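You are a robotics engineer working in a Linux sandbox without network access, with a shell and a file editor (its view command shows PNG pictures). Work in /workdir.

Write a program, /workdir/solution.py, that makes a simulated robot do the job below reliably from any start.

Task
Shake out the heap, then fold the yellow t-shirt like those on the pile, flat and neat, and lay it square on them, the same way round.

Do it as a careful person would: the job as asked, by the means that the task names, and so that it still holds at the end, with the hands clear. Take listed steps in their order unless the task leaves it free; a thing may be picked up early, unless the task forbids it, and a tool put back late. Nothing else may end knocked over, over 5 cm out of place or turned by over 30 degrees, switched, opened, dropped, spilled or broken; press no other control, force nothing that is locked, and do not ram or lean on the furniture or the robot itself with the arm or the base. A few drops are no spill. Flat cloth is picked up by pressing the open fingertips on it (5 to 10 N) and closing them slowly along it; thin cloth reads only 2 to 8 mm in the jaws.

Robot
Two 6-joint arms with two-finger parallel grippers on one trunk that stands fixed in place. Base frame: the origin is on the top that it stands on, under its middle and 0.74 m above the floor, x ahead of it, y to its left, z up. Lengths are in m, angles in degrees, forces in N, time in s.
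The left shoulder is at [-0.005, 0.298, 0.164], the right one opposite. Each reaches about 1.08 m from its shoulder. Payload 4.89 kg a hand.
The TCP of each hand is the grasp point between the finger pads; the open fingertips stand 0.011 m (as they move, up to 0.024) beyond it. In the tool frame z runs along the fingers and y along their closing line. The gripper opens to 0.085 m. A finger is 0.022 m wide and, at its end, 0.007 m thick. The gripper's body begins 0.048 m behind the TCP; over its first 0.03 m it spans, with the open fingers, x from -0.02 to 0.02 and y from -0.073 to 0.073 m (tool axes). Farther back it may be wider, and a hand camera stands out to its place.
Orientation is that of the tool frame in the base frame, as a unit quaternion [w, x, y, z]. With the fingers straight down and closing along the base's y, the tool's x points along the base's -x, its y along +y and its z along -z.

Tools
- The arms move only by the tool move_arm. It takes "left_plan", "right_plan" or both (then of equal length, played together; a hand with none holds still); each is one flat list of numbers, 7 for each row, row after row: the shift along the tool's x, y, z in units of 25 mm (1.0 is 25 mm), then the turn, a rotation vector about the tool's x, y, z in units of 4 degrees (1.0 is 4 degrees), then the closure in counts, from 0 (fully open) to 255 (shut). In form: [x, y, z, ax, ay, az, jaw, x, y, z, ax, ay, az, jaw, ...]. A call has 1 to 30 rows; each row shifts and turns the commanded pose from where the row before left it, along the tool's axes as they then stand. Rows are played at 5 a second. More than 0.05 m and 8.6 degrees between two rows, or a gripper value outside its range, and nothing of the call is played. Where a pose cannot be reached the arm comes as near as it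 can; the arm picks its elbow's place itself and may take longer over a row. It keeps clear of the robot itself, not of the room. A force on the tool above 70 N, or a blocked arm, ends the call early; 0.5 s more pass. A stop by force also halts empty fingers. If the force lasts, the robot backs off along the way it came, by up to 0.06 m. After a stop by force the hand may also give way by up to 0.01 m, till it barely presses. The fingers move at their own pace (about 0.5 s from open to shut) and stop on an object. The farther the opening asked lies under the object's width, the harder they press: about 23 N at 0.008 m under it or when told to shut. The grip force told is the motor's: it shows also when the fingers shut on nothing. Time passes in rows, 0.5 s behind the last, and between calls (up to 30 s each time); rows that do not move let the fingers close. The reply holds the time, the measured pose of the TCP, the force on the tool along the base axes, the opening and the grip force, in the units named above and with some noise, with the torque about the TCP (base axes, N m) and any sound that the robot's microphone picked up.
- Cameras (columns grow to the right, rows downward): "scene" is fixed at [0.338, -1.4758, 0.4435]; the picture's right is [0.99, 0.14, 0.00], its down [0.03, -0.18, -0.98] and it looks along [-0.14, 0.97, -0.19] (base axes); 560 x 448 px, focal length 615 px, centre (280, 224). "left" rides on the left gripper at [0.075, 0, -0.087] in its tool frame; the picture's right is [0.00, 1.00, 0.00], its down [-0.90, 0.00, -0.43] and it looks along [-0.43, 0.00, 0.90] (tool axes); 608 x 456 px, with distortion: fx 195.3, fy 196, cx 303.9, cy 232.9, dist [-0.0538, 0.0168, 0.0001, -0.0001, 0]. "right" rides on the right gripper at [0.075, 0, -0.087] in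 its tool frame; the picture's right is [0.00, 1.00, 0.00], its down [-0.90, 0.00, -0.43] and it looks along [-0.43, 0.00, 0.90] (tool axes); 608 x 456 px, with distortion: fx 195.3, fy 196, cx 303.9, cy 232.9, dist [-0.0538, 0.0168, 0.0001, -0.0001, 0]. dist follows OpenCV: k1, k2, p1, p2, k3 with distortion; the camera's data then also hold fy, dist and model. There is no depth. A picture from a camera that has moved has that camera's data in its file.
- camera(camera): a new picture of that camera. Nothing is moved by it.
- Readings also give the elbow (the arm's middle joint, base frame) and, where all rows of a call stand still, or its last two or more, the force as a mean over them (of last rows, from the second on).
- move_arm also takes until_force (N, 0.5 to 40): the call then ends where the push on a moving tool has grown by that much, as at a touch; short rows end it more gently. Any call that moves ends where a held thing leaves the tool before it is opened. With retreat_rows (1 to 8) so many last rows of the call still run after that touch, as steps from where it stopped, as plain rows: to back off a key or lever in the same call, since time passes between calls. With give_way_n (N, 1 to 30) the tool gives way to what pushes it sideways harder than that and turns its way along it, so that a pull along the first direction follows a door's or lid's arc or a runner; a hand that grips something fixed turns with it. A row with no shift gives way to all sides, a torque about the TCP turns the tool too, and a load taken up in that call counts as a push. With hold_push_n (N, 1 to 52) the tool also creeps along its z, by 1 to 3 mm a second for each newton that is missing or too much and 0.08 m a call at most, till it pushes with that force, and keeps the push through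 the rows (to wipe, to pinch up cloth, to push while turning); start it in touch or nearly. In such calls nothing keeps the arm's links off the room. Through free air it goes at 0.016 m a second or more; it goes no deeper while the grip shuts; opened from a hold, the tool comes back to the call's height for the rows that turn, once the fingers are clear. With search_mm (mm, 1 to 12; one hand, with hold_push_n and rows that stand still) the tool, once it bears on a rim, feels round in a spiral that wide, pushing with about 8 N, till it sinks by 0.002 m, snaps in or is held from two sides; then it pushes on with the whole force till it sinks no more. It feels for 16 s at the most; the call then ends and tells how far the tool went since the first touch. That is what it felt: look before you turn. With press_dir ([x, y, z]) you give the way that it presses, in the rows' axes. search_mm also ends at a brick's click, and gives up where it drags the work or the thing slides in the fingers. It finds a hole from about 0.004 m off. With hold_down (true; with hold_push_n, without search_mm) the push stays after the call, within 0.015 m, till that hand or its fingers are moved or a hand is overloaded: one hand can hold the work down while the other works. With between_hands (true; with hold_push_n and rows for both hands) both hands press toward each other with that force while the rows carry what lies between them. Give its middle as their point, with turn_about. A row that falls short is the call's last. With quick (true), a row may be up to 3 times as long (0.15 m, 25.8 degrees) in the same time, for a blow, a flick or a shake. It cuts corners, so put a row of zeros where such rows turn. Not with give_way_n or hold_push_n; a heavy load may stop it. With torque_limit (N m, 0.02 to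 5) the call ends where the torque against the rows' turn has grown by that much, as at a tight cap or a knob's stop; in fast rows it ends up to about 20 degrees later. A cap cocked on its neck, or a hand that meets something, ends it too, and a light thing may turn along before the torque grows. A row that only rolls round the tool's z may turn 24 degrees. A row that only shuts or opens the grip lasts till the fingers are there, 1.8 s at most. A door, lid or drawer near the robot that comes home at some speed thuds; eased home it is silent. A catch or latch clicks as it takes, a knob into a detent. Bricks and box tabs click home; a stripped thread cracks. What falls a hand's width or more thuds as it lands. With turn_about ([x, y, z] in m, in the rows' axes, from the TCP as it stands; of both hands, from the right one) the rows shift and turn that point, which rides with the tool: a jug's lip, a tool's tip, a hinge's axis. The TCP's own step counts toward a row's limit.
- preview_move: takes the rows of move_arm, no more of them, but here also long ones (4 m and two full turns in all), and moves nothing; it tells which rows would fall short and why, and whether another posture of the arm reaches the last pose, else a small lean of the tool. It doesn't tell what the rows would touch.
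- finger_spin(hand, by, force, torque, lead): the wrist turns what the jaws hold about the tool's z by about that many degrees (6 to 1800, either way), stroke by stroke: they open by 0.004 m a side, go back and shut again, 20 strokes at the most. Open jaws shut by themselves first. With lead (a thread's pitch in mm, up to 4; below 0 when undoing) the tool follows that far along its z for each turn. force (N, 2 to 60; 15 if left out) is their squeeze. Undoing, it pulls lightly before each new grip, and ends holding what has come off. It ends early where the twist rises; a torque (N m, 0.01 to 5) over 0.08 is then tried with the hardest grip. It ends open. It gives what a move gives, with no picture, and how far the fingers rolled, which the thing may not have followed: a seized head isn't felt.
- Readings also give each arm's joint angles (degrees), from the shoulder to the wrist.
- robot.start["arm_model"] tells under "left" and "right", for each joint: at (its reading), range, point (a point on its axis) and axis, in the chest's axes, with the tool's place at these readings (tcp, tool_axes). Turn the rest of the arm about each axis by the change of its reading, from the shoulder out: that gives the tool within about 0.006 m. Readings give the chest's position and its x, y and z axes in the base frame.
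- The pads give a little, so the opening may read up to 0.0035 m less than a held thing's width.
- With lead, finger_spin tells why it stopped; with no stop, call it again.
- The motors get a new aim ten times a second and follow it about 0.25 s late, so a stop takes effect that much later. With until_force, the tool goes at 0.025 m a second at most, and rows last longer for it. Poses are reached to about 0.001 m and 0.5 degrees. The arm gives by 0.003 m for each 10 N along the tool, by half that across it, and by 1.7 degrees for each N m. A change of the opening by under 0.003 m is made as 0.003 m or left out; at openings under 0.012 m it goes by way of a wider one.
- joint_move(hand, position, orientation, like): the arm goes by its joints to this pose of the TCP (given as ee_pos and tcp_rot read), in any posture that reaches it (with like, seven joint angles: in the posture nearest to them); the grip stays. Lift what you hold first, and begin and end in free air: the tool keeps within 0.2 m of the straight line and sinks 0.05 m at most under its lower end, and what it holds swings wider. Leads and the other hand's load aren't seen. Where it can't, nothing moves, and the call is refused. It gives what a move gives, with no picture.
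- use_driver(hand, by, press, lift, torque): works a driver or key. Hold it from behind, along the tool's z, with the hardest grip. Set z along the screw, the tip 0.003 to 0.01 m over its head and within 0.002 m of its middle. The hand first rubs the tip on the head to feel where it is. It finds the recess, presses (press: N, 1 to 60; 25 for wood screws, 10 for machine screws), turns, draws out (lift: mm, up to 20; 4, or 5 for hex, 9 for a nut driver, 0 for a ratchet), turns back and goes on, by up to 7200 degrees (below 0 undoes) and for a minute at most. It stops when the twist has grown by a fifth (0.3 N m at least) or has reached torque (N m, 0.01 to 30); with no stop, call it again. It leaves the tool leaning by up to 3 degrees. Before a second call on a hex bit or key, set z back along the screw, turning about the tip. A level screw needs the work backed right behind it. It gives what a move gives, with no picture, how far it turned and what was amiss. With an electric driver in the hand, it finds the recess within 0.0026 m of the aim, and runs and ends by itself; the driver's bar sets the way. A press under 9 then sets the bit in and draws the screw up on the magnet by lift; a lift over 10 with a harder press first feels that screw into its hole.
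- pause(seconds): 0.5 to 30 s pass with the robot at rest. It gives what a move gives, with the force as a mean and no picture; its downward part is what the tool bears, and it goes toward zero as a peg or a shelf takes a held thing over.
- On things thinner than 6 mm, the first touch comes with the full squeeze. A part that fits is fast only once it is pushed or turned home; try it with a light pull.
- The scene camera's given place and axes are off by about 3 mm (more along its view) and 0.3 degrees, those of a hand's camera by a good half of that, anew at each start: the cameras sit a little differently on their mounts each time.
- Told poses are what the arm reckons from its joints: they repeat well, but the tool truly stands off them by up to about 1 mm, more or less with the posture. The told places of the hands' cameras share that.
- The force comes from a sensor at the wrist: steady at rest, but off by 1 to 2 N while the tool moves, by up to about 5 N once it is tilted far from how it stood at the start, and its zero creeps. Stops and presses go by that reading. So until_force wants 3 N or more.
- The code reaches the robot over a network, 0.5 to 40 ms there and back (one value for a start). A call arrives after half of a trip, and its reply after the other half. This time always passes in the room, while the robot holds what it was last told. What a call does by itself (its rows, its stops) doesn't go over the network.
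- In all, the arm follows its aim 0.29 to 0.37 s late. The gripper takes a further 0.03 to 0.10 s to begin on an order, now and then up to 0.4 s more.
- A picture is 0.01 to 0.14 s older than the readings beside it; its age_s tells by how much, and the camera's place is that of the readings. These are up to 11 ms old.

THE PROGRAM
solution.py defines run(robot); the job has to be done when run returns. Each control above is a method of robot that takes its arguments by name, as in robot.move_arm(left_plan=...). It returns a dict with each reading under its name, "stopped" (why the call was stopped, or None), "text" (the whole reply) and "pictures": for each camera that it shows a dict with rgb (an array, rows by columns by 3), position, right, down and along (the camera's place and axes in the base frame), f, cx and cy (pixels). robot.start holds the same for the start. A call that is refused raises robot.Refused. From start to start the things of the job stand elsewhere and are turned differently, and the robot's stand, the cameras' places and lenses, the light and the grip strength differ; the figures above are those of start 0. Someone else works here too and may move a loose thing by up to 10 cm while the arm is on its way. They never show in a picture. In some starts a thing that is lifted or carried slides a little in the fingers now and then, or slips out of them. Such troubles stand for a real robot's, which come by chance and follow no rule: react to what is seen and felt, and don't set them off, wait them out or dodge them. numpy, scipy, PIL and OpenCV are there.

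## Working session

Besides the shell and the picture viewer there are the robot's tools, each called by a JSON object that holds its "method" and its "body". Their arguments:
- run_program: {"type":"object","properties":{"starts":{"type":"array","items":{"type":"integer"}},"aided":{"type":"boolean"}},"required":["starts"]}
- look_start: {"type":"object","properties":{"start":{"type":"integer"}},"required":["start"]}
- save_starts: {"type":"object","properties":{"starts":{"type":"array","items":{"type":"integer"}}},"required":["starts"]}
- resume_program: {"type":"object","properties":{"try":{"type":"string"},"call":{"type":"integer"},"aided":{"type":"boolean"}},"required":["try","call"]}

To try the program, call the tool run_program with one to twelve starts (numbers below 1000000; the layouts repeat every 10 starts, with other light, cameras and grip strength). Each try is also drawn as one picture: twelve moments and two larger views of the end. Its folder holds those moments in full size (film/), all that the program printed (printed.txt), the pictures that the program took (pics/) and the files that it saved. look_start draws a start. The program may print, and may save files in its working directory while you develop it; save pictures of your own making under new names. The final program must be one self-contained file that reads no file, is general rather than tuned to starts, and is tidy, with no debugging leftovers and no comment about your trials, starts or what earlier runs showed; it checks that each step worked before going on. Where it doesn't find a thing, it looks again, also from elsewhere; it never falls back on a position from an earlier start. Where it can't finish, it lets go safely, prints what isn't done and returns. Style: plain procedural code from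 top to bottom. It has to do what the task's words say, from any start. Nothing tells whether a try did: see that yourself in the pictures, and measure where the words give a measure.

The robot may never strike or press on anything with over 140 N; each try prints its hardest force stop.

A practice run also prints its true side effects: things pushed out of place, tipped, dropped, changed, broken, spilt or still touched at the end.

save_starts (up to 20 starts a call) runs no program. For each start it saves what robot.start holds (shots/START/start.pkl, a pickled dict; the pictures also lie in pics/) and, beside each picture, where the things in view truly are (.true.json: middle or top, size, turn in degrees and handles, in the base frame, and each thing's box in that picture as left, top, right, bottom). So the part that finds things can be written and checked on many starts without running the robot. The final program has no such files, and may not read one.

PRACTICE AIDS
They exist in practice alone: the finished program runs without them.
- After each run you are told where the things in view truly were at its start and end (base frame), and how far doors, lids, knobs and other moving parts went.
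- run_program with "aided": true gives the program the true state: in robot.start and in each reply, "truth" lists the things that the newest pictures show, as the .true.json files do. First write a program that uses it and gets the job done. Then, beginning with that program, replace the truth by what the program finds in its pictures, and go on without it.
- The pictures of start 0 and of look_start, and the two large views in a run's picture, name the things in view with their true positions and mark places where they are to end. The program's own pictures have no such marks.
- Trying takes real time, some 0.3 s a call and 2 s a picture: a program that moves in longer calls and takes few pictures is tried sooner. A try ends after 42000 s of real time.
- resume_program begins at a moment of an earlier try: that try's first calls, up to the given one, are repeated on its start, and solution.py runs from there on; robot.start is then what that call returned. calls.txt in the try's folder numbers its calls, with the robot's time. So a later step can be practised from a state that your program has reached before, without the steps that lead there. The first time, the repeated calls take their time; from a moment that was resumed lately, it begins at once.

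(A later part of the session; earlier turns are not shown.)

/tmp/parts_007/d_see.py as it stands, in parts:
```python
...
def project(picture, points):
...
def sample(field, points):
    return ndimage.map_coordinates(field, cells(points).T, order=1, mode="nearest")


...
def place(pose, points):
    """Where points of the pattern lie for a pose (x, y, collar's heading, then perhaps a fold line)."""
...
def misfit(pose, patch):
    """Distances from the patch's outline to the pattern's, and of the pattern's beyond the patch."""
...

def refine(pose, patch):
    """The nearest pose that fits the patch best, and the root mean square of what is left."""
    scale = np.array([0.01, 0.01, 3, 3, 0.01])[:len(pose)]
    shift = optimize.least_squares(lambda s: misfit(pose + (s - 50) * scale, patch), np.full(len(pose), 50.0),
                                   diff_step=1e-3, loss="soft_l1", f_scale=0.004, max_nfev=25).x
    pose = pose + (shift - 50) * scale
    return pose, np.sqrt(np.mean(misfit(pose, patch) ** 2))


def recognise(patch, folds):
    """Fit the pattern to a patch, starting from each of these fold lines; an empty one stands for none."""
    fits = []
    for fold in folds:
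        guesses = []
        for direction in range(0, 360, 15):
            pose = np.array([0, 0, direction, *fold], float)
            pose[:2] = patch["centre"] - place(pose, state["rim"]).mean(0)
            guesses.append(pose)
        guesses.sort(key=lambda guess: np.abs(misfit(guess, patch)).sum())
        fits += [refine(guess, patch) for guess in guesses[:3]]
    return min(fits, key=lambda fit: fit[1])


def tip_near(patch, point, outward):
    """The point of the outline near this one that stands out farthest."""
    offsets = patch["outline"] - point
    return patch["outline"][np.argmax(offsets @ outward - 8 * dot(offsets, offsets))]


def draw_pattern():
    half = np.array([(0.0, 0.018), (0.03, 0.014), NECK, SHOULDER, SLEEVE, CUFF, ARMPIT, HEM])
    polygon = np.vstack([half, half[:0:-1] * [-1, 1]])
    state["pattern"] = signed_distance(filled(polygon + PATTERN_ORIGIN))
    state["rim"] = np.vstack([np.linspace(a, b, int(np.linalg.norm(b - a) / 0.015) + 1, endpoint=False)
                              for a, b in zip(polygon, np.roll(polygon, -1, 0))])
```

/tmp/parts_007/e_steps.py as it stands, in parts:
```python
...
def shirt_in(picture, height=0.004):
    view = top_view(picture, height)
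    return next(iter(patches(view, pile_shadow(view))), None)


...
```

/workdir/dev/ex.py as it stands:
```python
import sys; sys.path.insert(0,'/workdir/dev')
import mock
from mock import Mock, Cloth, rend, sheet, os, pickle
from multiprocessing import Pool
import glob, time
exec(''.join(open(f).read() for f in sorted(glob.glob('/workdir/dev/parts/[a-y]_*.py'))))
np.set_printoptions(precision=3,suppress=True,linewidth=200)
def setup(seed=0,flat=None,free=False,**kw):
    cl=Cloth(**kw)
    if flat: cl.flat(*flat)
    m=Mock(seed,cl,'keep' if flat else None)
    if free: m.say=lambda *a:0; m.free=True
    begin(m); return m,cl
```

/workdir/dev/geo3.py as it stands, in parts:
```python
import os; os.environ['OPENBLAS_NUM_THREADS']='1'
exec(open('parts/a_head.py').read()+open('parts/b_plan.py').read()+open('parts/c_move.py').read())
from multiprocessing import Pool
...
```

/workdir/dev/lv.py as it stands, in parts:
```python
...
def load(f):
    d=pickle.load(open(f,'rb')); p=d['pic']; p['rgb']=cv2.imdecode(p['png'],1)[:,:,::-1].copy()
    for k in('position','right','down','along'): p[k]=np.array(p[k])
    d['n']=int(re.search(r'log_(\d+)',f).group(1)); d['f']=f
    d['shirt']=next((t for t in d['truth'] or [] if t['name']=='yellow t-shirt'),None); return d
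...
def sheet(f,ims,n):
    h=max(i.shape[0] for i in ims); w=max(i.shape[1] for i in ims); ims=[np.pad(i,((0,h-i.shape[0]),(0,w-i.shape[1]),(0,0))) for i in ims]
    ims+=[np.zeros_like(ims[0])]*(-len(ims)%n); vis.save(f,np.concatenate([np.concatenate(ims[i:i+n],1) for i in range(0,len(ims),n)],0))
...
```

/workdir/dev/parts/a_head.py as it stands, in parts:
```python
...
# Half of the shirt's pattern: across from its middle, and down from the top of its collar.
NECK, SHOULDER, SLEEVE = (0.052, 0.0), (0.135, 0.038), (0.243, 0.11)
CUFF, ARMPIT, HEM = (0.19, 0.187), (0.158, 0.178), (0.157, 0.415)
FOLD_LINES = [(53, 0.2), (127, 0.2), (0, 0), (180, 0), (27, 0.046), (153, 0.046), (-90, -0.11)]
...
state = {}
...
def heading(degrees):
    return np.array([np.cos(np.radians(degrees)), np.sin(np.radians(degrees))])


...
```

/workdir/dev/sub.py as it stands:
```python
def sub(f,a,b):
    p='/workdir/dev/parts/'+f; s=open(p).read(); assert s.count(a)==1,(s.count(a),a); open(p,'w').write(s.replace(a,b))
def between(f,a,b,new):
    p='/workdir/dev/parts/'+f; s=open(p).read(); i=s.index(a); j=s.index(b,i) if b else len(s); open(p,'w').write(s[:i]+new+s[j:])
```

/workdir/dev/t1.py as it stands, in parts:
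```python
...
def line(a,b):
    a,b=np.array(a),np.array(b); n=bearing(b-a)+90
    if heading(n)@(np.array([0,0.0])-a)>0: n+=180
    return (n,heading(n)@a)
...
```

```bash
cd /workdir/dev; cut -c1-260 mock.py; cat full.py
```

```text
"""Mock robot on the offline cloth."""
import os; os.environ['OPENBLAS_NUM_THREADS']='1'; os.environ['OMP_NUM_THREADS']='1'
import sys, pickle, time, numpy as np, cv2
cv2.setNumThreads(1)
from scipy.spatial.transform import Rotation as Rot
from cloth import Cloth
import rend, vis
ST=pickle.load(open('/workdir/shots/0/start.pkl','rb')); AM=ST['arm_model']; IDX=[0,1,3,4,5,6]; HANDS=('left','right')
def rotm(v):
    a=np.sqrt(v@v)
    if a<1e-9: return np.eye(3)
    x,y,z=v/a; K=np.array([[0,-z,y],[z,0,-x],[-y,x,0]]); return np.eye(3)+np.sin(a)*K+(1-np.cos(a))*K@K
def rotv(R):
    v=np.array([R[2,1]-R[1,2],R[0,2]-R[2,0],R[1,0]-R[0,1]])/2; s=np.sqrt(v@v); return v*(np.arctan2(s,(np.trace(R)-1)/2)/s if s>1e-9 else 1)
MD={h:(np.array(AM[h]['point'])[IDX]+[0,0,0.164],np.array(AM[h]['axis'])[IDX],np.array(AM[h]['at'])[IDX],np.array(AM[h]['tcp'])+[0,0,0.164],Rot.from_matrix(np.array(AM[h]['tool_axes']).T).as_matrix(),np.array(AM[h]['range'])[IDX]) for h in HANDS}
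def fk(h,q):
    Pn,Ax,at,tcp,T,_=MD[h]; R=np.eye(3); t=np.zeros(3); pts=[]; axs=[]
    for p,a,d in zip(Pn,Ax,np.radians(q-at)):
        pts.append(R@p+t); axs.append(R@a); r=rotm(a/np.sqrt(a@a)*d); t=R@(p-r@p)+t; R=R@r
    return R@tcp+t,R@T,np.array(pts),np.array(axs)
def ik(h,p,R,q):
    q=q.copy(); rg=MD[h][5]
    for _ in range(15):
        P,RR,pts,axs=fk(h,q); e=np.r_[p-P,0.3*rotv(R@RR.T)]
        if e@e<4e-8: break
        J=np.r_[np.cross(axs,P-pts).T,0.3*axs.T]; dq=np.degrees(J.T@np.linalg.solve(J@J.T+1e-4*np.eye(6),e)); q=np.clip(q+dq*min(1,15/np.abs(dq).max()),rg[:,0],rg[:,1])
    return q,np.sqrt(e@e)
def tip(g): return np.sqrt(0.0568**2-(g/2-0.0054)**2)-0.0325
def body(h,q,gap):
    p,R,J,A=fk(h,q); n=(J[1]-J[0])/np.linalg.norm(J[1]-J[0]); x,y,z=R.T; el=J[2]+n*0.131; G=(170,170,172); K=(35,35,37)
    C=[('base',J[0]*[1,1,0],J[0]+[0,0,0.02],0.068,K),('shoulder',J[0],J[1]+n*0.01,0.062,K),('upper',J[1],el,0.055,G),('elbow',el+n*0.01,J[2],0.06,K),('fore',J[2],J[3],0.042,G),('w1',J[3]-n*0.01,J[4],0.043,K),
       ('w2',J[4],J[5],0.043,K),('w3',J[5]-z*0.01,p-z*0.115,0.043,K),('cam',p+x*0.075-z*0.095,p+x*0.05-z*0.12,0.02,K)]
    for sg in(1,-1): C+=[('link',p-z*0.09+y*sg*0.025,p-z*0.045+y*sg*(0.022+gap*0.45),0.018,K),('finger',p-z*0.04+y*sg*(gap/2+0.012),p+z*(tip(gap)-0.008)+y*sg*(gap/2+0.004),0.008,K)]
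    return C
MAST=[('mast',np.array([-0.01,-0.02,0.1]),np.array([-0.19,-0.02,0.9]),0.016,(40,50,70)),('foot',np.array([-0.0,0.01,0.0]),np.array([-0.0,0.01,0.03]),0.042,(90,90,90)),('bracket',np.array([-0.07,-0.0,0.115]),np.array([0.015,-0.0,0.115]),0.035,(30,30,40))]
TT=np.linspace(0,1,9)[:,None]
def clear(A,B):
    a=np.array([c[1]+(c[2]-c[1])*TT for c in A]); p=np.array([c[1] for c in B]); d=np.array([c[2] for c in B])-p
    w=a[:,:,None]-p; t=np.clip((w*d).sum(-1)/(d*d).sum(-1),0,1); D=np.linalg.norm(w-t[...,None]*d,axis=-1).min(1)-np.array([c[3] for c in A])[:,None]-np.array([c[3] for c in B]); i,j=np.unravel_index(D.argmin(),D.shape)
    return D[i,j],A[i][0],B[j][0]
class Hand:
    def __init__(s,h):
        s.h=h; s.q=MD[h][2].copy(); s.p,s.R=fk(h,s.q)[:2]; s.f1=[s.p.copy(),s.R.copy()]; s.f2=[s.p.copy(),s.R.copy()]; s.cmd=[s.p.copy(),s.R.copy()]; s.gap=s.want=0.085; s.drop(); s.F=np.zeros(3)
    def drop(s): s.tri=[]; s.w=[]; s.loc=[]; s.fing=[]; s.goal=[]; s.armed=set(); s.shut=False; s.nl={1:0,-1:0}
    def targets(s):
        if not s.tri: return np.zeros((0,3))
        f=np.array(s.fing)[:,None]; return s.p+(np.array(s.loc)+np.abs(f)*[0,0,tip(s.gap)]+f*[0,s.gap/2,0])@s.R.T
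class Refused(Exception): pass
def heap(cl,seed):
    f='/tmp/heap_%d_%d.npy'%(cl.N,seed)
    if not os.path.exists(f):
        rs=np.random.RandomState(seed); cl.flat(0.3,0,0,rs.choice([1,-1]))
        for rep in range(2):
            t=[]
            while not len(t): _,t,w=cl.cast(cl.X[rs.randint(cl.N)]+[0.002,0.001,1],np.array([0,0,-1.]))
            t,w=t[:2],w[:2]; p=(cl.X[cl.F[t]]*w[...,None]).sum(1)
            for d,T in [((0,0,0.42),1.0)]+[((*rs.randn(2)*0.035,-0.085),0.25) for _ in range(4)]:
                for i in range(int(T/0.02)): q=p+np.array(d)*0.02/T; cl.step(0.02,(t,w,p,q)); p=q
            cl.step(0.8)
        np.save(f,cl.X-np.r_[cl.X[:,:2].mean(0),0])
    return np.load(f)
class Mock:
    Refused=Refused; free=False
    def __init__(s,seed=0,cl=None,state=None,slip=0.0,**kw):
        s.rs=rs=np.random.RandomState(seed); s.cl=cl=cl or Cloth(**kw); s.H={h:Hand(h) for h in HANDS}; s.t=0.; s.awake=0.; s.film=[]; s.filming=0; s.warn={}; s.slip=slip; s.nextfilm=0; s.view=None
        s.pile=(rs.uniform(0.09,0.155),rs.uniform(0.17,0.21),rs.uniform(-21,21))
        if state is None: cl.set(heap(cl,seed)@rotm(np.array([0,0,rs.uniform(0,6.3)])).T+[rs.uniform(0.14,0.19),rs.uniform(-0.21,-0.18),0])
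        elif not isinstance(state,str): cl.set(state)
        cl.pile(*s.pile); s.camerr={h:(rs.randn(3)*0.001,rotm(rs.randn(3)*0.002)) for h in HANDS}; s.cast=np.exp(rs.randn(3)*0.05+rs.randn()*0.12)
        s.start=s.reply(); s.start['arm_model']=AM; s.start['pictures']={h:s.picture(h) for h in HANDS}
    def say(s,k,v):
        if k not in s.warn or s.t-s.warn[k]>5: print('      !! t=%.1f'%s.t,k,v)
        s.warn[k]=s.t
    def reply(s,stopped=None):
        r={'stopped':stopped,'text':'clock','clock':round(s.t,1),'pictures':{}}
        for h,H in s.H.items():
            q=Rot.from_matrix(H.R).as_quat(); r[h+'_ee_pos']=np.round(H.p,4).tolist(); r[h+'_tcp_rot']=[q[3],*q[:3]]
            r[h+'_opening']=round(max(0.002,0.0009*(H.nl[1]+H.nl[-1])) if H.shut and H.tri else H.gap,4); r[h+'_grip_force']=20. if H.want<0.002 else 0.; r[h+'_contact_force']=np.round(H.F,1).tolist()
            r[h+'_joint angles']=np.insert(H.q,2,0).round(1).tolist()
        return r
    def support(s,p):
        x,y,a=s.pile; c,n=np.cos(np.radians(a)),np.sin(np.radians(a)); d=p[:2]-[x,y]
        return 0.042 if abs(d@[c,n])<0.105 and abs(d@[-n,c])<0.086 else 0.0
    def grip(s,H,dt):
        cl=s.cl; x,y,z=H.R.T; cl_up=None
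        if H.want>H.gap+0.002 and H.tri:
            H.drop(); cl.still=0; near=np.linalg.norm(cl.X-H.p,axis=1)<0.09; O=[o for o in s.H.values() if o.tri]
            for _ in range(25): cl.V[near]=0; cl.step(cl.dt,(O[0].tri,O[0].w,O[0].targets(),O[0].targets()) if O else None)
            cl.V[near]=0
        if H.want>H.gap: H.gap=min(H.want,H.gap+0.17*dt); H.armed=set(); H.shut=False; return
        if H.shut or H.want>=H.gap: return
        if (H.p+z*tip(H.gap))[2]<cl.X[:,2].max()+0.01 and np.abs(cl.X-H.p).max(1).min()<0.07:
            for sg in(1,-1):
                for ox in(-0.007,0.007):
                    if (sg,ox) in H.armed: continue
                    o=H.p+z*tip(H.gap)+y*sg*H.gap/2+x*ox; t,k,w=cl.cast(o,np.array([0,0,-1.])); m=(t>-0.045)&(t<0.012+0.002*len(t))
                    if m.any() and t[m].min()<0.002:
                        H.armed.add((sg,ox)); H.nl[sg]=max(H.nl[sg],m.sum())
                        for i,(a,b,c) in enumerate(zip(t[m],k[m],w[m])): H.tri.append(b); H.w.append(c); H.fing.append(sg); H.loc.append(np.array([ox,0,0])+H.R.T@[0,0,-a]); H.goal.append(np.array([ox,0,0])+H.R.T@[0,0,min(-a,-t[m].max()+(m.sum()-1-i)*cl.D*1.1)]
        H.loc=[a+(b-a)*0.25 for a,b in zip(H.loc,H.goal)]
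        n=max(H.nl.values()); stop=max(H.want,min(0.03,2*n*cl.D*0.9)); H.gap=max(min(stop,H.gap),H.gap-0.17*dt)
        L=(cl.X-H.p)@H.R; cl.e['ACC'][(np.abs(L[:,0])<0.025)&(np.abs(L[:,1])<H.gap/2+0.002)&(np.abs(L[:,2])<0.04),:3]=z*cl.g*8*bool(H.tri)+[0,0,cl.g]
        if H.gap<=stop+1e-6 and H.want<0.003:
            H.shut=True
            for ox in(-0.007,0.007):
                for dz in(0.006,0.012,0.02):
                    loc=np.array([ox,0,tip(H.gap)-dz]); t,k,w=cl.cast(H.p+H.R@loc,y)
                    for a,b,c in zip(t,k,w):
                        if abs(a)<H.gap/2+0.005: H.tri.append(b); H.w.append(c); H.fing.append(0); H.loc.append(loc+[0,a,0])
    def tick(s,dt=0.02):
        cl=s.cl; old=[]; moving=False; cl.e['ACC'][:,:3]=[0,0,cl.g]
        for H in s.H.values():
            a=H.targets(); k=1-np.exp(-dt/0.1); p0=H.p.copy(); g0=H.gap
            for f,g in((H.f1,H.cmd),(H.f2,H.f1)): f[0]=f[0]+(g[0]-f[0])*k; f[1]=f[1]@rotm(rotv(f[1].T@g[1])*k)
            H.p,H.R=H.f2[0].copy(),H.f2[1]; H.F=np.zeros(3); z=H.R[:,2]; pen=0
            for sg in(1,-1):
                o=H.p+z*tip(H.gap)+H.R[:,1]*sg*(H.gap/2+0.003); o[2]-=abs(H.R[2,0])*0.011; fl=s.support(o)
                if o[2]<fl+0.03 and not H.tri: fl+=0.0009*len(cl.cast(o,np.array([0,0,-1.]))[0])
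                pen=max(pen,fl-o[2])
            if pen>0: H.p[2]+=pen; H.F[2]=pen*3300
            if H.F[2]>45: s.say('press '+H.h,H.F[2].round())
            s.grip(H,dt); b=H.targets()
            if len(a)!=len(b): a=np.r_[a[:len(b)],b[len(a):]]
            old.append((a,b)); moving|=bool(H.tri) and (np.abs(a-b).max()>2e-5 or g0!=H.gap)
            if H.shut and H.tri and s.slip and H.p[2]>0.08 and s.rs.rand()<s.slip*dt: print('      (slip %s t=%.1f)'%(H.h,s.t)); H.drop(); H.shut=True; H.gap=0; old[-1]=(a[:0],b[:0]); s.lost=True; moving=True
        if moving: cl.still=0
        Hs=list(s.H.values())
        if cl.still<10:
            X0=cl.X.copy(); tri=Hs[0].tri+Hs[1].tri; s.awake+=dt
            F=cl.step(dt,(tri,Hs[0].w+Hs[1].w,np.r_[old[0][0],old[1][0]],np.r_[old[0][1],old[1][1]]) if tri else None)
            n=len(Hs[0].tri); Hs[0].Fc=F[:n].sum(0); Hs[1].Fc=F[n:].sum(0)
            cl.still=cl.still+1 if np.percentile(np.abs(cl.X-X0),99.5)<0.006*dt else 0
        for H in Hs:
            if H.tri: H.F=H.F+H.Fc
        s.t+=dt
        if os.environ.get('XC') and cl.still<10:
            c=cl.crossings()
            if (c>0)!=(getattr(s,'xc',0)>0): print('   XC',c,round(s.t,2),[(H.shut,len(H.tri),round(H.gap,3),H.F.round(1).tolist()) for H in Hs],cl.uv[cl.F[cl.e['STAT'][6]]].mean(0).round(3),cl.sd[cl.F[cl.e['STAT'][6]]],cl.uv[cl.E[cl.e['STAT'][7]]].mean(0).rou
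            s.xc=c
        if s.filming and s.t>=s.nextfilm and cl.still<10: s.nextfilm=s.t+s.filming; s.film.append((s.t,cl.X.copy(),[(H.q.copy(),H.p.copy(),H.R.copy(),H.gap) for H in Hs]))
    def check(s):
        B={h:body(h,H.q,H.gap) for h,H in s.H.items()}; d=clear(B['left'],B['right'])
        if d[0]<0.005: s.say('arms',d)
        for h,C in B.items():
            d=clear(C[2:],MAST)
            if d[0]<0.005: s.say('mast '+h,d)
            d=clear(C[6:],C[:3])
            if d[0]<0.005: s.say('self '+h,d)
            for c in C[2:]:
                if max(c[1][0],c[2][0])+c[3]>0.697: s.say('wall '+h,c[0])
                if c[0]!='finger' and min(c[1][2]-s.support(c[1]),c[2][2]-s.support(c[2]))-c[3]<0.002: s.say('table '+h,c[0])
            if abs(s.H[h].q[4])<10: s.say('singular '+h,s.H[h].q.round())
    def wait(s,T):
        for _ in range(int(round(T/0.02))): s.tick()
    def pause(s,seconds): s.wait(seconds); return s.reply()
    def move_arm(s,left_plan=None,right_plan=None,quick=False,until_force=None,**kw):
        plans={h:np.reshape(P,(-1,7)) for h,P in(('left',left_plan),('right',right_plan)) if P is not None}; n=len(next(iter(plans.values()))); assert 0<n<=30; b=3 if quick else 1
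        for P in plans.values(): assert len(P)==n and (np.linalg.norm(P[:,:3],axis=1)<=2*b+1e-6).all() and (np.linalg.norm(P[:,3:6],axis=1)*4<=8.6*b+1e-6).all(),P
        F0={h:s.H[h].F.copy() for h in plans}; stopped=None; s.lost=False; s.wait(0.1); aim={h:[s.H[h].p.copy(),s.H[h].R.copy()] for h in plans}
        for i in range(n):
            T=0.2; goal={}
            for h,P in plans.items():
                H=s.H[h]; p,R=aim[h]; aim[h]=[p+R@P[i,:3]*0.025,R@rotm(np.radians(P[i,3:6]*4))]; q,e=(H.q,0) if s.free else ik(h,*aim[h],H.q)
                if e>0.003: s.say('reach '+h,(round(e,3),q.round(),aim[h][0].round(2)))
                T=max(T,np.abs(q-H.q).max()/(150 if quick else 90)); H.q=q; goal[h]=(H.cmd[0],H.cmd[1],*(fk(h,q)[:2] if e>0.003 else aim[h])); w=0.085*(1-P[i,6]/255)
                if abs(w-H.want)>1e-4 and np.abs(P[i,:6]).max()<0.05: T=max(T,0.9)
                H.want=w
                if until_force: T=max(T,np.linalg.norm(P[i,:3]))
            s.check(); m=int(round(T/0.02))
            for k in range(1,m+1):
                for h,(p,R,p2,R2) in goal.items(): s.H[h].cmd=[p+(p2-p)*k/m,R@rotm(rotv(R.T@R2)*k/m)]
                s.tick()
                if until_force and any(np.linalg.norm(s.H[h].F-F0[h])>until_force for h in plans): stopped='the force on the tool changed by as much as was asked'
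                if s.lost: stopped='the held thing left the tool'
                if max(np.linalg.norm(H.F) for H in s.H.values())>70: stopped='force above 70'; s.say('FORCE',0)
                if stopped: break
            if stopped:
                for h in plans: H=s.H[h]; H.cmd=[H.f1[0].copy(),H.f1[1].copy()]; H.q=ik(h,*H.cmd,H.q)[0]
                break
        s.wait(0.7); return s.reply(stopped)
    def tubes(s,skip=None):
        return [c[1:] for h,H in s.H.items() for c in body(h,H.q,H.gap) if not(h==skip and c[0] in('cam','w3','w2'))]+[c[1:] for c in MAST]
    def picture(s,h):
        H=s.H[h]; ref=ST['pictures']['left']; A=np.array([[0,1,0],[-0.9026,0,-0.4306],[-0.4306,0,0.9026]]); pic={k:ref[k] for k in('f','fy','cx','cy','dist')}
        mk=lambda d,R:dict(pic,position=H.p+H.R@([0.075,0,-0.087]+d),right=H.R@R@A[0],down=H.R@R@A[1],along=H.R@R@A[2])
        rgb=rend.render(mk(*s.camerr[h]),s.cl,s.pile,s.tubes(h),s.rs); return dict(mk(np.zeros(3),np.eye(3)),rgb=np.clip(rgb*s.cast,0,255).astype(np.uint8))
    def camera(s,camera): s.wait(0.04); return {'pictures':{camera:s.picture(camera if camera!='scene' else 'left')},'truth':[s.truth()]}
    def at(s,u,v,sd=1): return s.cl.X[s.cl.near(u,v,sd)].astype(float)
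    def truth(s):
        T=s.cl.T; return dict(own_corners=[s.at(sg*T[k][0],T[k][1]).round(3).tolist() for k in('hem','st') for sg in(-1,1)],neck=s.at(0,0.015,-1).round(3).tolist(),lies_open=0,top_z=round(float(s.cl.X[:,2].max()),3))
    def shot(s,view=None,arms=False,X=None): return rend.render(view or rend.top(),s.cl,s.pile,s.tubes() if arms else (),X=X)
    def frames(s,view,items=None):
        out=[]
        for t,X,hs in (items or s.film):
            tb=[c[1:] for h,(q,p,R,g) in zip(HANDS,hs) for c in body(h,ik(h,p,R,q)[0],g)[7:]]; im=rend.render(view,s.cl,s.pile,tb,X=X); cv2.putText(im,'%.1f'%t,(5,30),0,1,(0,0,0),2); out.append(im)
        return out
def sheet(f,ims,cols,scale=1.0):
    ims=[cv2.resize(i,None,fx=scale,fy=scale,interpolation=cv2.INTER_AREA) for i in ims]; ims+=[ims[0]*0]*(-len(ims)%cols)
    vis.save(f,np.concatenate([np.concatenate(ims[i:i+cols],1) for i in range(0,len(ims),cols)],0))
"""full.py seed... : whole runs in the offline sim, one picture row each"""
from ex import *
import functools, io, contextlib, traceback
import ex; G=vars(ex)
def traced(name,after=None):
    f=G[name]
    def g(*a,**k):
        t=time.time()
        try: r=f(*a,**k)
        except Trouble as e: print('  %.1f %s TROUBLE %s'%(state['robot'].t,name,e)) if name!='choose' else 0; raise
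        if after: after(r,a,time.time()-t)
        return r
    G[name]=g
def shot(name):
    def after(r,a,dt):
        m=state['robot']; m.wait(0.3); im=m.shot(rend.top(0.33,-0.02,1250)); cv2.putText(im,'%s %.0f x%d'%(name,m.t,m.cl.crossings()),(5,30),0,0.9,(0,0,0),2); IMS.append(im); print('  %.1f (awake %.1f) %s'%(m.t,m.awake,name)); STATES.append((name,m.cl.X.copy()))
    return after
IMS=[]; STATES=[]
for n in('draw_out','spread_between_ends','lay_sideways','fold_over','draw_onto_pile','shift_on_pile'): traced(n,shot(n))
traced('recognise',lambda r,a,dt:print('     fit',r[0],'%.1f mm'%(r[1]*1000),'red',len(a[0]['red'])))
traced('measure',lambda r,a,dt:print('     box',{k:np.round(v,3).tolist() for k,v in r.items()}))
traced('plan',lambda r,a,dt:PL.append((round(r[1],3),round(r[2]))))
PL=[]
def chosen(r,a,dt):
    if len(a[1])>1: print('     plan',PL,'%.1fs'%dt)
    PL.clear()
traced('choose',chosen); traced('travel',lambda r,a,dt:PL.clear())
def params(seed):
    rs=np.random.RandomState(seed+99); return dict(h=0.016,dt=0.001,B=rs.choice([1.5e-6,3e-6,5e-6]))
def one(seed):
    IMS.clear(); STATES.clear(); state.clear(); out=io.StringIO(); t=time.time()
    with contextlib.redirect_stdout(out):
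        kw=params(seed); m=Mock(seed,Cloth(**kw)); print('SEED',seed,kw,np.round(m.pile,3))
        try: run(m)
        except Exception: traceback.print_exc(file=out)
        print('  end t=%.0f awake %.0f cpu %.0f'%(m.t,m.awake,time.time()-t))
    pickle.dump((list(IMS),list(STATES),m.pile,kw),open('/tmp/full_%d.pkl'%seed,'wb')); print(out.getvalue(),flush=True); return list(IMS)
if __name__=='__main__':
    R=Pool(2).map(one,[int(a) for a in sys.argv[1:]],1); n=6
    sheet('/tmp/a.png',sum([r+[r[0]*0]*(-len(r)%n) for r in R if r],[]),n,0.5)
```

```bash
cd /workdir/dev; cat > /tmp/ed.py <<'EOF'
from sub import *
sub('d_see.py','''def tip_near(''','''def find_hem(patch):
    """The pattern's pose if an end of the patch is the straight hem with its two square corners, else None."""
    rim = state["rim"][state["rim"][:, 1] > HEM[1] - 0.065]

    def gaps(pose):
        return sample(patch["distance"], place(pose, rim))

    guesses = []
    for direction in range(0, 360, 4):
        along, across = patch["outline"] @ heading(direction), patch["outline"] @ heading(direction + 90)
        end = across[along < along.min() + 0.04]
        top = (along.min() + HEM[1]) * heading(direction) + (end.min() + end.max()) / 2 * heading(direction + 90)
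        guesses.append(np.append(top, direction))
    fits = [settle(guess, gaps) for guess in sorted(guesses, key=lambda guess: np.abs(gaps(guess)).sum())[:4]]
    pose, error = min(fits, key=lambda fit: fit[1])
    state["dbg"] = error
    return pose if error < 0.006 else None


def tip_near(''')
between('d_see.py','def refine(','def recognise','''def settle(pose, gaps):
    """The nearest pose at which these gaps are least, and their root mean square there."""
    scale = np.array([0.01, 0.01, 3, 3, 0.01])[:len(pose)]
    shift = optimize.least_squares(lambda s: gaps(pose + (s - 50) * scale), np.full(len(pose), 50.0),
                                   diff_step=1e-3, loss="soft_l1", f_scale=0.004, max_nfev=25).x
    pose = pose + (shift - 50) * scale
    return pose, np.sqrt(np.mean(gaps(pose) ** 2))


def refine(pose, patch):
    return settle(pose, lambda trial: misfit(trial, patch))


''')
EOF
python - < /tmp/ed.py; cat > v5.py <<'EOF'
from lv import *
import ex,time
from ex import *
from lv import sheet
draw_pattern(); ims=[]
for f in pickle.load(open('/tmp/keep.pkl','rb')):
    d=load(f); state['pile']=d['pile']; sh=shirt_in(d['pic']); t=time.time(); hem=find_hem(sh); t=time.time()-t
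    H=np.array(d['shirt']['own_corners'])[:2,:2]; s='%s #%d hem %.1f'%(f.split('/')[-2][-2:],d['n'],state['dbg']*1000)
    if hem is not None:
        C=place(hem,[HEM,(-HEM[0],HEM[1])]); s+=' off %s'%(np.linalg.norm(C[:,None]-H,axis=-1).min(1)*1000).round()
    pose,e=recognise(sh,[()])
    if e<0.03:
        rim=state['rim']; dd=sample(sh['distance'],place(pose,rim))*1000; u,v=rim.T; m=misfit(pose,sh)[:len(sh['outline'])]*1000
        s+=' | flat %.1f collar %.0f/%.0f hem %.0f/%.0f sides %.0f sleeves %.0f %.0f excess %.0f'%(e*1000,dd[v<0.04].max(),np.median(dd[v<0.04]),dd[v>0.39].max(),np.median(dd[v>0.41]),dd[(v>0.2)&(v<0.39)].max(),dd[u>0.16].max(),dd[u<-0.16].max(),m.max())
    print(s)
EOF
python v5.py
```

```text
25 #47 hem 8.7
25 #78 hem 6.1
25 #130 hem 9.4
25 #152 hem 4.2 off [18. 11.] | flat 24.0 collar 68/53 hem 17/11 sides 11 sleeves 16 24 excess 5
25 #182 hem 5.6 off [41. 18.] | flat 15.5 collar 31/19 hem 29/15 sides 20 sleeves 21 27 excess 10
25 #212 hem 3.2 off [17. 15.] | flat 17.3 collar 50/28 hem 17/9 sides 11 sleeves 23 30 excess 14
25 #234 hem 4.4 off [17. 16.] | flat 4.5 collar 0/-2 hem 12/-5 sides 9 sleeves 14 8 excess 14
25 #252 hem 9.5 | flat 29.4 collar 21/4 hem 62/1 sides 55 sleeves 74 77 excess 39
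25 #270 hem 11.7
27 #47 hem 8.2
27 #100 hem 6.4
27 #141 hem 12.5
27 #172 hem 10.7
27 #202 hem 4.8 off [30. 17.] | flat 23.2 collar 69/39 hem 31/13 sides 21 sleeves 29 47 excess 4
27 #224 hem 4.3 off [36. 16.] | flat 6.0 collar 11/2 hem 15/-1 sides 15 sleeves 13 9 excess 11
27 #254 hem 2.0 off [25. 23.] | flat 3.2 collar 3/2 hem 5/-2 sides 3 sleeves 9 7 excess 9
27 #272 hem 9.7
27 #290 hem 11.8
28 #47 hem 9.1
28 #78 hem 7.4
28 #112 hem 11.6
28 #166 hem 5.5 off [ 12. 303.]
28 #218 hem 2.7 off [ 5. 12.]
28 #248 hem 3.2 off [ 8. 15.] | flat 6.7 collar 15/-1 hem 12/-2 sides 7 sleeves 25 18 excess 12
28 #278 hem 5.6 off [34.  9.] | flat 14.3 collar 37/26 hem 25/3 sides 19 sleeves 25 12 excess 15
28 #300 hem 6.2 | flat 28.7 collar 81/54 hem 32/17 sides 21 sleeves 28 24 excess 3
28 #322 hem 8.8 | flat 27.4 collar 80/49 hem 35/16 sides 29 sleeves 29 32 excess 4
28 #363 hem 7.6
28 #394 hem 5.0 off [31. 11.]
28 #424 hem 3.4 off [21. 11.]
28 #454 hem 2.7 off [13.  9.]
30 #47 hem 9.4
30 #78 hem 2.5 off [17. 12.]
30 #100 hem 4.1 off [12. 16.] | flat 21.3 collar 62/45 hem 21/5 sides 12 sleeves 29 23 excess 17
30 #130 hem 2.0 off [15.  7.] | flat 22.4 collar 67/49 hem 12/3 sides 5 sleeves 28 20 excess 21
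30 #160 hem 2.5 off [ 6. 15.] | flat 21.1 collar 65/44 hem 15/3 sides 6 sleeves 28 20 excess 19
30 #182 hem 3.5 off [13. 14.] | flat 18.3 collar 61/36 hem 15/2 sides 10 sleeves 29 19 excess 19
30 #223 hem 7.0
30 #276 hem 2.3 off [11.  8.]
30 #306 hem 4.1 off [14. 23.] | flat 16.9 collar 45/24 hem 28/15 sides 10 sleeves 33 22 excess 4
30 #328 hem 4.7 off [14. 19.] | flat 12.5 collar 15/12 hem 34/14 sides 16 sleeves 20 22 excess 12
30 #346 hem 10.6
30 #364 hem 9.9
31 #47 hem 10.3
31 #78 hem 5.8 off [18. 26.]
31 #108 hem 6.9
31 #149 hem 7.4
31 #202 hem 2.0 off [5. 5.] | flat 25.6 collar 75/57 hem 7/2 sides -1 sleeves 28 29 excess 27
31 #224 hem 2.0 off [3. 1.] | flat 4.8 collar 3/-1 hem 5/-7 sides 5 sleeves 16 13 excess 12
31 #226 hem 2.1 off [4. 1.] | flat 4.7 collar 2/-1 hem 5/-7 sides 5 sleeves 16 13 excess 13
31 #244 hem 9.7 | flat 29.1 collar 19/-9 hem 43/-2 sides 42 sleeves 23 119 excess 21
31 #262 hem 13.3
32 #56 hem 10.3
32 #86 hem 10.9 | flat 18.3 collar 65/20 hem 43/7 sides 32 sleeves 16 11 excess 8
32 #108 hem 9.8 | flat 9.0 collar 14/2 hem 35/0 sides 26 sleeves 3 3 excess 14
32 #126 hem 9.4 | flat 29.1 collar 13/-1 hem 35/-1 sides 35 sleeves 32 120 excess 20
32 #144 hem 12.1
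33 #47 hem 9.7
33 #100 hem 11.1
33 #122 hem 11.1 | flat 11.2 collar 4/-1 hem 43/-7 sides 36 sleeves 2 3 excess 15
33 #144 hem 3.4 off [11. 23.] | flat 6.0 collar 1/-2 hem 7/-7 sides 6 sleeves 11 35 excess 11
33 #162 hem 10.1
33 #180 hem 13.8
34 #47 hem 10.4
34 #100 hem 2.1 off [6. 5.] | flat 27.0 collar 78/60 hem 10/4 sides -0 sleeves 28 28 excess 18
34 #122 hem 2.1 off [ 7. 10.] | flat 5.4 collar 6/-2 hem 6/-7 sides 1 sleeves 19 15 excess 18
34 #124 hem 2.3 off [ 6. 10.] | flat 5.5 collar 6/-1 hem 6/-6 sides 1 sleeves 19 15 excess 18
34 #142 hem 10.4 | flat 28.6 collar 14/-9 hem 32/-4 sides 30 sleeves 24 119 excess 24
34 #160 hem 12.6
35 #47 hem 11.4
35 #78 hem 4.1 off [19. 15.]
35 #100 hem 5.6 off [21. 21.] | flat 5.1 collar 6/-2 hem 14/-4 sides 10 sleeves 15 13 excess 14
35 #102 hem 5.5 off [20. 23.] | flat 5.1 collar 6/-2 hem 13/-4 sides 10 sleeves 16 13 excess 14
35 #120 hem 9.4 | flat 27.7 collar 10/-2 hem 30/-3 sides 31 sleeves 35 115 excess 23
35 #138 hem 13.5
```

```bash
cd /workdir/dev; cat > v6.py <<'EOF'
from lv import *
from ex import *
from lv import sheet
draw_pattern(); ims=[]
for run,n in(('31',226),('34',124),('35',102),('27',254),('33',144),('25',234)):
    d=load(glob.glob('/workdir/runs/007_start%s/log_%03d_look*'%(run,n))[0]); state['pile']=d['pile']; sh=shirt_in(d['pic']); pose,e=recognise(sh,[()])
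    U,V=np.meshgrid(np.arange(-0.28,0.28,0.001),np.arange(-0.03,0.45,0.001)); P=place(pose,np.stack([U,V],-1).reshape(-1,2)).reshape(*U.shape,2)
    c,r=project(d['pic'],np.dstack([P,np.full(U.shape,0.004)])); im=cv2.remap(d['pic']['rgb'],c,r,cv2.INTER_CUBIC)
    for u,v in state['rim']: cv2.circle(im,(int(round((u+0.28)*1000)),int(round((v+0.03)*1000))),1,(255,0,255),-1)
    for g in np.arange(-0.25,0.26,0.05): cv2.line(im,(int((g+0.28)*1000+.5),0),(int((g+0.28)*1000+.5),8),(0,0,255))
    for g in np.arange(0,0.45,0.05): cv2.line(im,(0,int((g+0.03)*1000+.5)),(8,int((g+0.03)*1000+.5)),(0,0,255))
    ims.append(im); A=np.array([heading(pose[2]-90),-heading(pose[2])]); print(run,((np.array(d['shirt']['own_corners']+[d['shirt']['neck']])[:,:2]-pose[:2])@A.T).round(3).tolist())
sheet('/tmp/a.png',ims,3)
EOF
python v6.py
```

```text
31 [[0.157, 0.415], [-0.156, 0.428], [-0.244, 0.104], [0.242, 0.098], [-0.001, 0.011]]
34 [[0.151, 0.417], [-0.151, 0.416], [-0.245, 0.09], [0.238, 0.107], [-0.001, 0.005]]
35 [[0.139, 0.414], [-0.134, 0.415], [-0.241, 0.101], [0.229, 0.109], [-0.0, 0.011]]
27 [[0.134, 0.412], [-0.133, 0.418], [-0.23, 0.111], [0.224, 0.112], [-0.001, 0.012]]
33 [[0.151, 0.414], [-0.138, 0.409], [-0.168, 0.094], [0.231, 0.099], [-0.003, 0.008]]
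25 [[0.143, 0.407], [-0.147, 0.411], [-0.227, 0.109], [0.24, 0.099], [-0.002, 0.01]]
```

View /tmp/a.png

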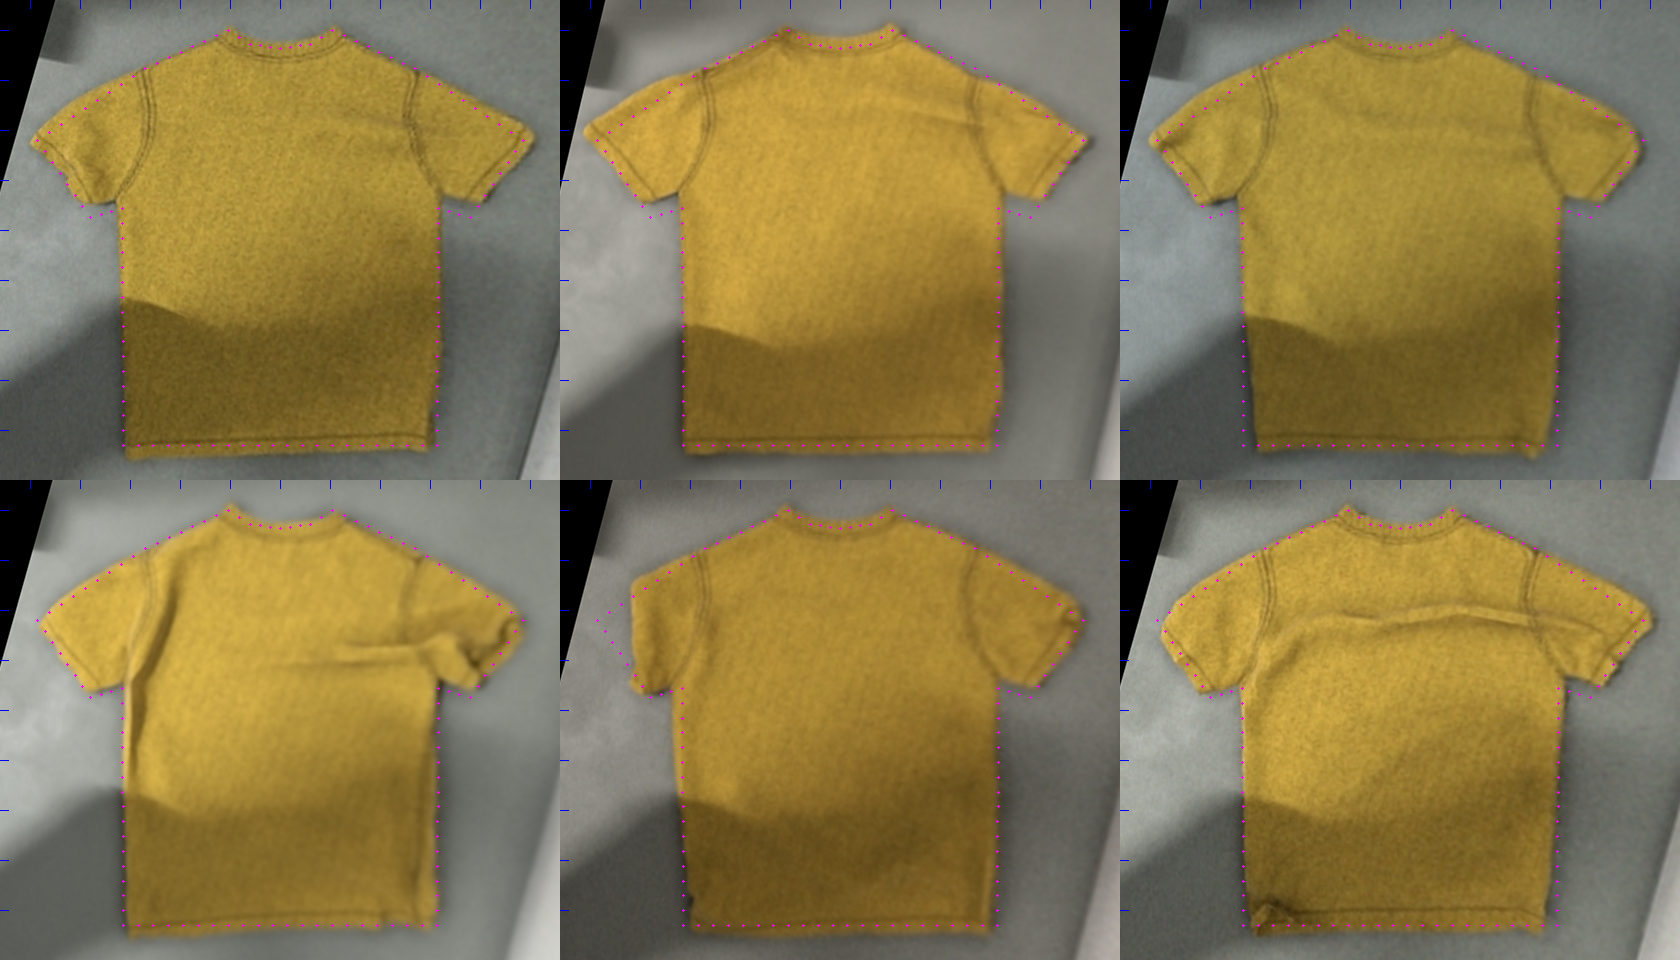

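```bash
cd /workdir/dev; cat > /tmp/ed.py <<'EOF'
from sub import *
sub('a_head.py','''(0.052, 0.0), (0.135, 0.038), (0.243, 0.11)
CUFF, ARMPIT, HEM = (0.19, 0.187), (0.158, 0.178), (0.157, 0.415)''','''(0.055, 0.0), (0.17, 0.055), (0.247, 0.11)
CUFF, ARMPIT, HEM = (0.197, 0.176), (0.16, 0.17), (0.153, 0.424)''')
sub('d_see.py','(0.0, 0.018), (0.03, 0.014)','(0.0, 0.016), (0.03, 0.012)')
EOF
python - < /tmp/ed.py; python v5.py | grep -v "hem [0-9.]*$"
```

```text
25 #78 hem 5.8 off [289.  24.]
25 #152 hem 2.8 off [17.  8.] | flat 24.6 collar 66/53 hem 24/21 sides 7 sleeves 15 27 excess 3
25 #182 hem 3.9 off [39. 16.] | flat 17.6 collar 28/16 hem 33/27 sides 16 sleeves 25 28 excess 9
25 #212 hem 1.8 off [14. 13.] | flat 18.6 collar 49/28 hem 22/17 sides 8 sleeves 19 36 excess 10
25 #234 hem 2.8 off [15. 14.] | flat 3.2 collar 3/1 hem 10/1 sides 5 sleeves 3 12 excess 10
27 #202 hem 3.2 off [28. 13.] | flat 24.6 collar 69/38 hem 39/21 sides 23 sleeves 25 52 excess 2
27 #224 hem 2.9 off [33. 12.] | flat 6.4 collar 11/4 hem 21/5 sides 16 sleeves 3 13 excess 12
27 #254 hem 1.5 off [21. 19.] | flat 3.6 collar 5/2 hem 10/5 sides 4 sleeves 7 9 excess 7
28 #166 hem 5.1 off [ 11. 295.]
28 #218 hem 1.9 off [3. 8.]
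28 #248 hem 1.8 off [ 6. 11.] | flat 7.3 collar 17/3 hem 10/3 sides 2 sleeves 23 23 excess 7
28 #278 hem 3.8 off [31.  6.] | flat 15.5 collar 37/29 hem 24/10 sides 15 sleeves 21 19 excess 11
28 #300 hem 4.4 off [13.  7.] | flat 29.5 collar 79/51 hem 41/28 sides 15 sleeves 34 25 excess 2
28 #322 hem 6.9 | flat 28.1 collar 80/51 hem 36/24 sides 23 sleeves 34 26 excess 4
28 #394 hem 3.6 off [27.  7.]
28 #424 hem 1.8 off [17.  8.]
28 #454 hem 2.1 off [10.  7.]
30 #78 hem 2.4 off [16.  9.]
30 #100 hem 2.6 off [10. 14.] | flat 23.5 collar 67/51 hem 24/10 sides 9 sleeves 42 17 excess 10
30 #130 hem 2.3 off [12.  6.] | flat 24.2 collar 72/55 hem 15/7 sides 4 sleeves 39 8 excess 14
30 #160 hem 1.3 off [ 6. 11.] | flat 23.2 collar 71/51 hem 17/6 sides 5 sleeves 40 9 excess 12
30 #182 hem 2.2 off [ 9. 11.] | flat 20.3 collar 66/43 hem 17/6 sides 7 sleeves 35 21 excess 12
30 #276 hem 2.8 off [8. 8.]
30 #306 hem 2.6 off [11. 19.] | flat 18.8 collar 43/22 hem 37/27 sides 6 sleeves 33 18 excess 3
30 #328 hem 3.1 off [ 9. 16.] | flat 14.8 collar 16/11 hem 42/23 sides 12 sleeves 24 22 excess 13
31 #78 hem 4.5 off [16. 23.]
31 #202 hem 3.4 off [9. 9.] | flat 28.0 collar 81/65 hem 8/5 sides -0 sleeves 26 32 excess 18
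31 #224 hem 1.2 off [5. 3.] | flat 2.6 collar 4/1 hem 6/-1 sides 2 sleeves 3 3 excess 8
31 #226 hem 1.3 off [5. 3.] | flat 2.5 collar 4/1 hem 6/-0 sides 2 sleeves 3 4 excess 8
31 #244 hem 11.1 | flat 29.8 collar 13/-2 hem 34/-1 sides 34 sleeves 20 125 excess 14
32 #86 hem 9.5 | flat 19.3 collar 63/21 hem 43/17 sides 28 sleeves 21 10 excess 6
32 #108 hem 10.3 | flat 9.3 collar 16/4 hem 35/6 sides 22 sleeves 6 -3 excess 9
33 #122 hem 11.7 | flat 10.9 collar 5/-1 hem 44/-0 sides 36 sleeves 1 -1 excess 16
33 #144 hem 2.0 off [ 9. 20.] | flat 5.5 collar 4/-1 hem 6/-1 sides 2 sleeves 4 39 excess 9
34 #100 hem 3.0 off [4. 5.] | flat 29.1 collar 83/66 hem 13/8 sides -1 sleeves 28 33 excess 12
34 #122 hem 2.5 off [5. 9.] | flat 3.3 collar 7/1 hem 5/-1 sides 1 sleeves 5 4 excess 12
34 #124 hem 2.5 off [4. 8.] | flat 3.4 collar 7/1 hem 6/-0 sides 1 sleeves 5 3 excess 13
35 #78 hem 3.4 off [18. 13.]
35 #100 hem 3.8 off [17. 18.] | flat 3.7 collar 8/1 hem 11/2 sides 8 sleeves 9 1 excess 8
35 #102 hem 3.7 off [17. 19.] | flat 3.6 collar 8/1 hem 11/1 sides 7 sleeves 9 1 excess 8
35 #120 hem 10.8 | flat 28.5 collar 14/1 hem 37/-0 sides 35 sleeves 36 121 excess 16
```

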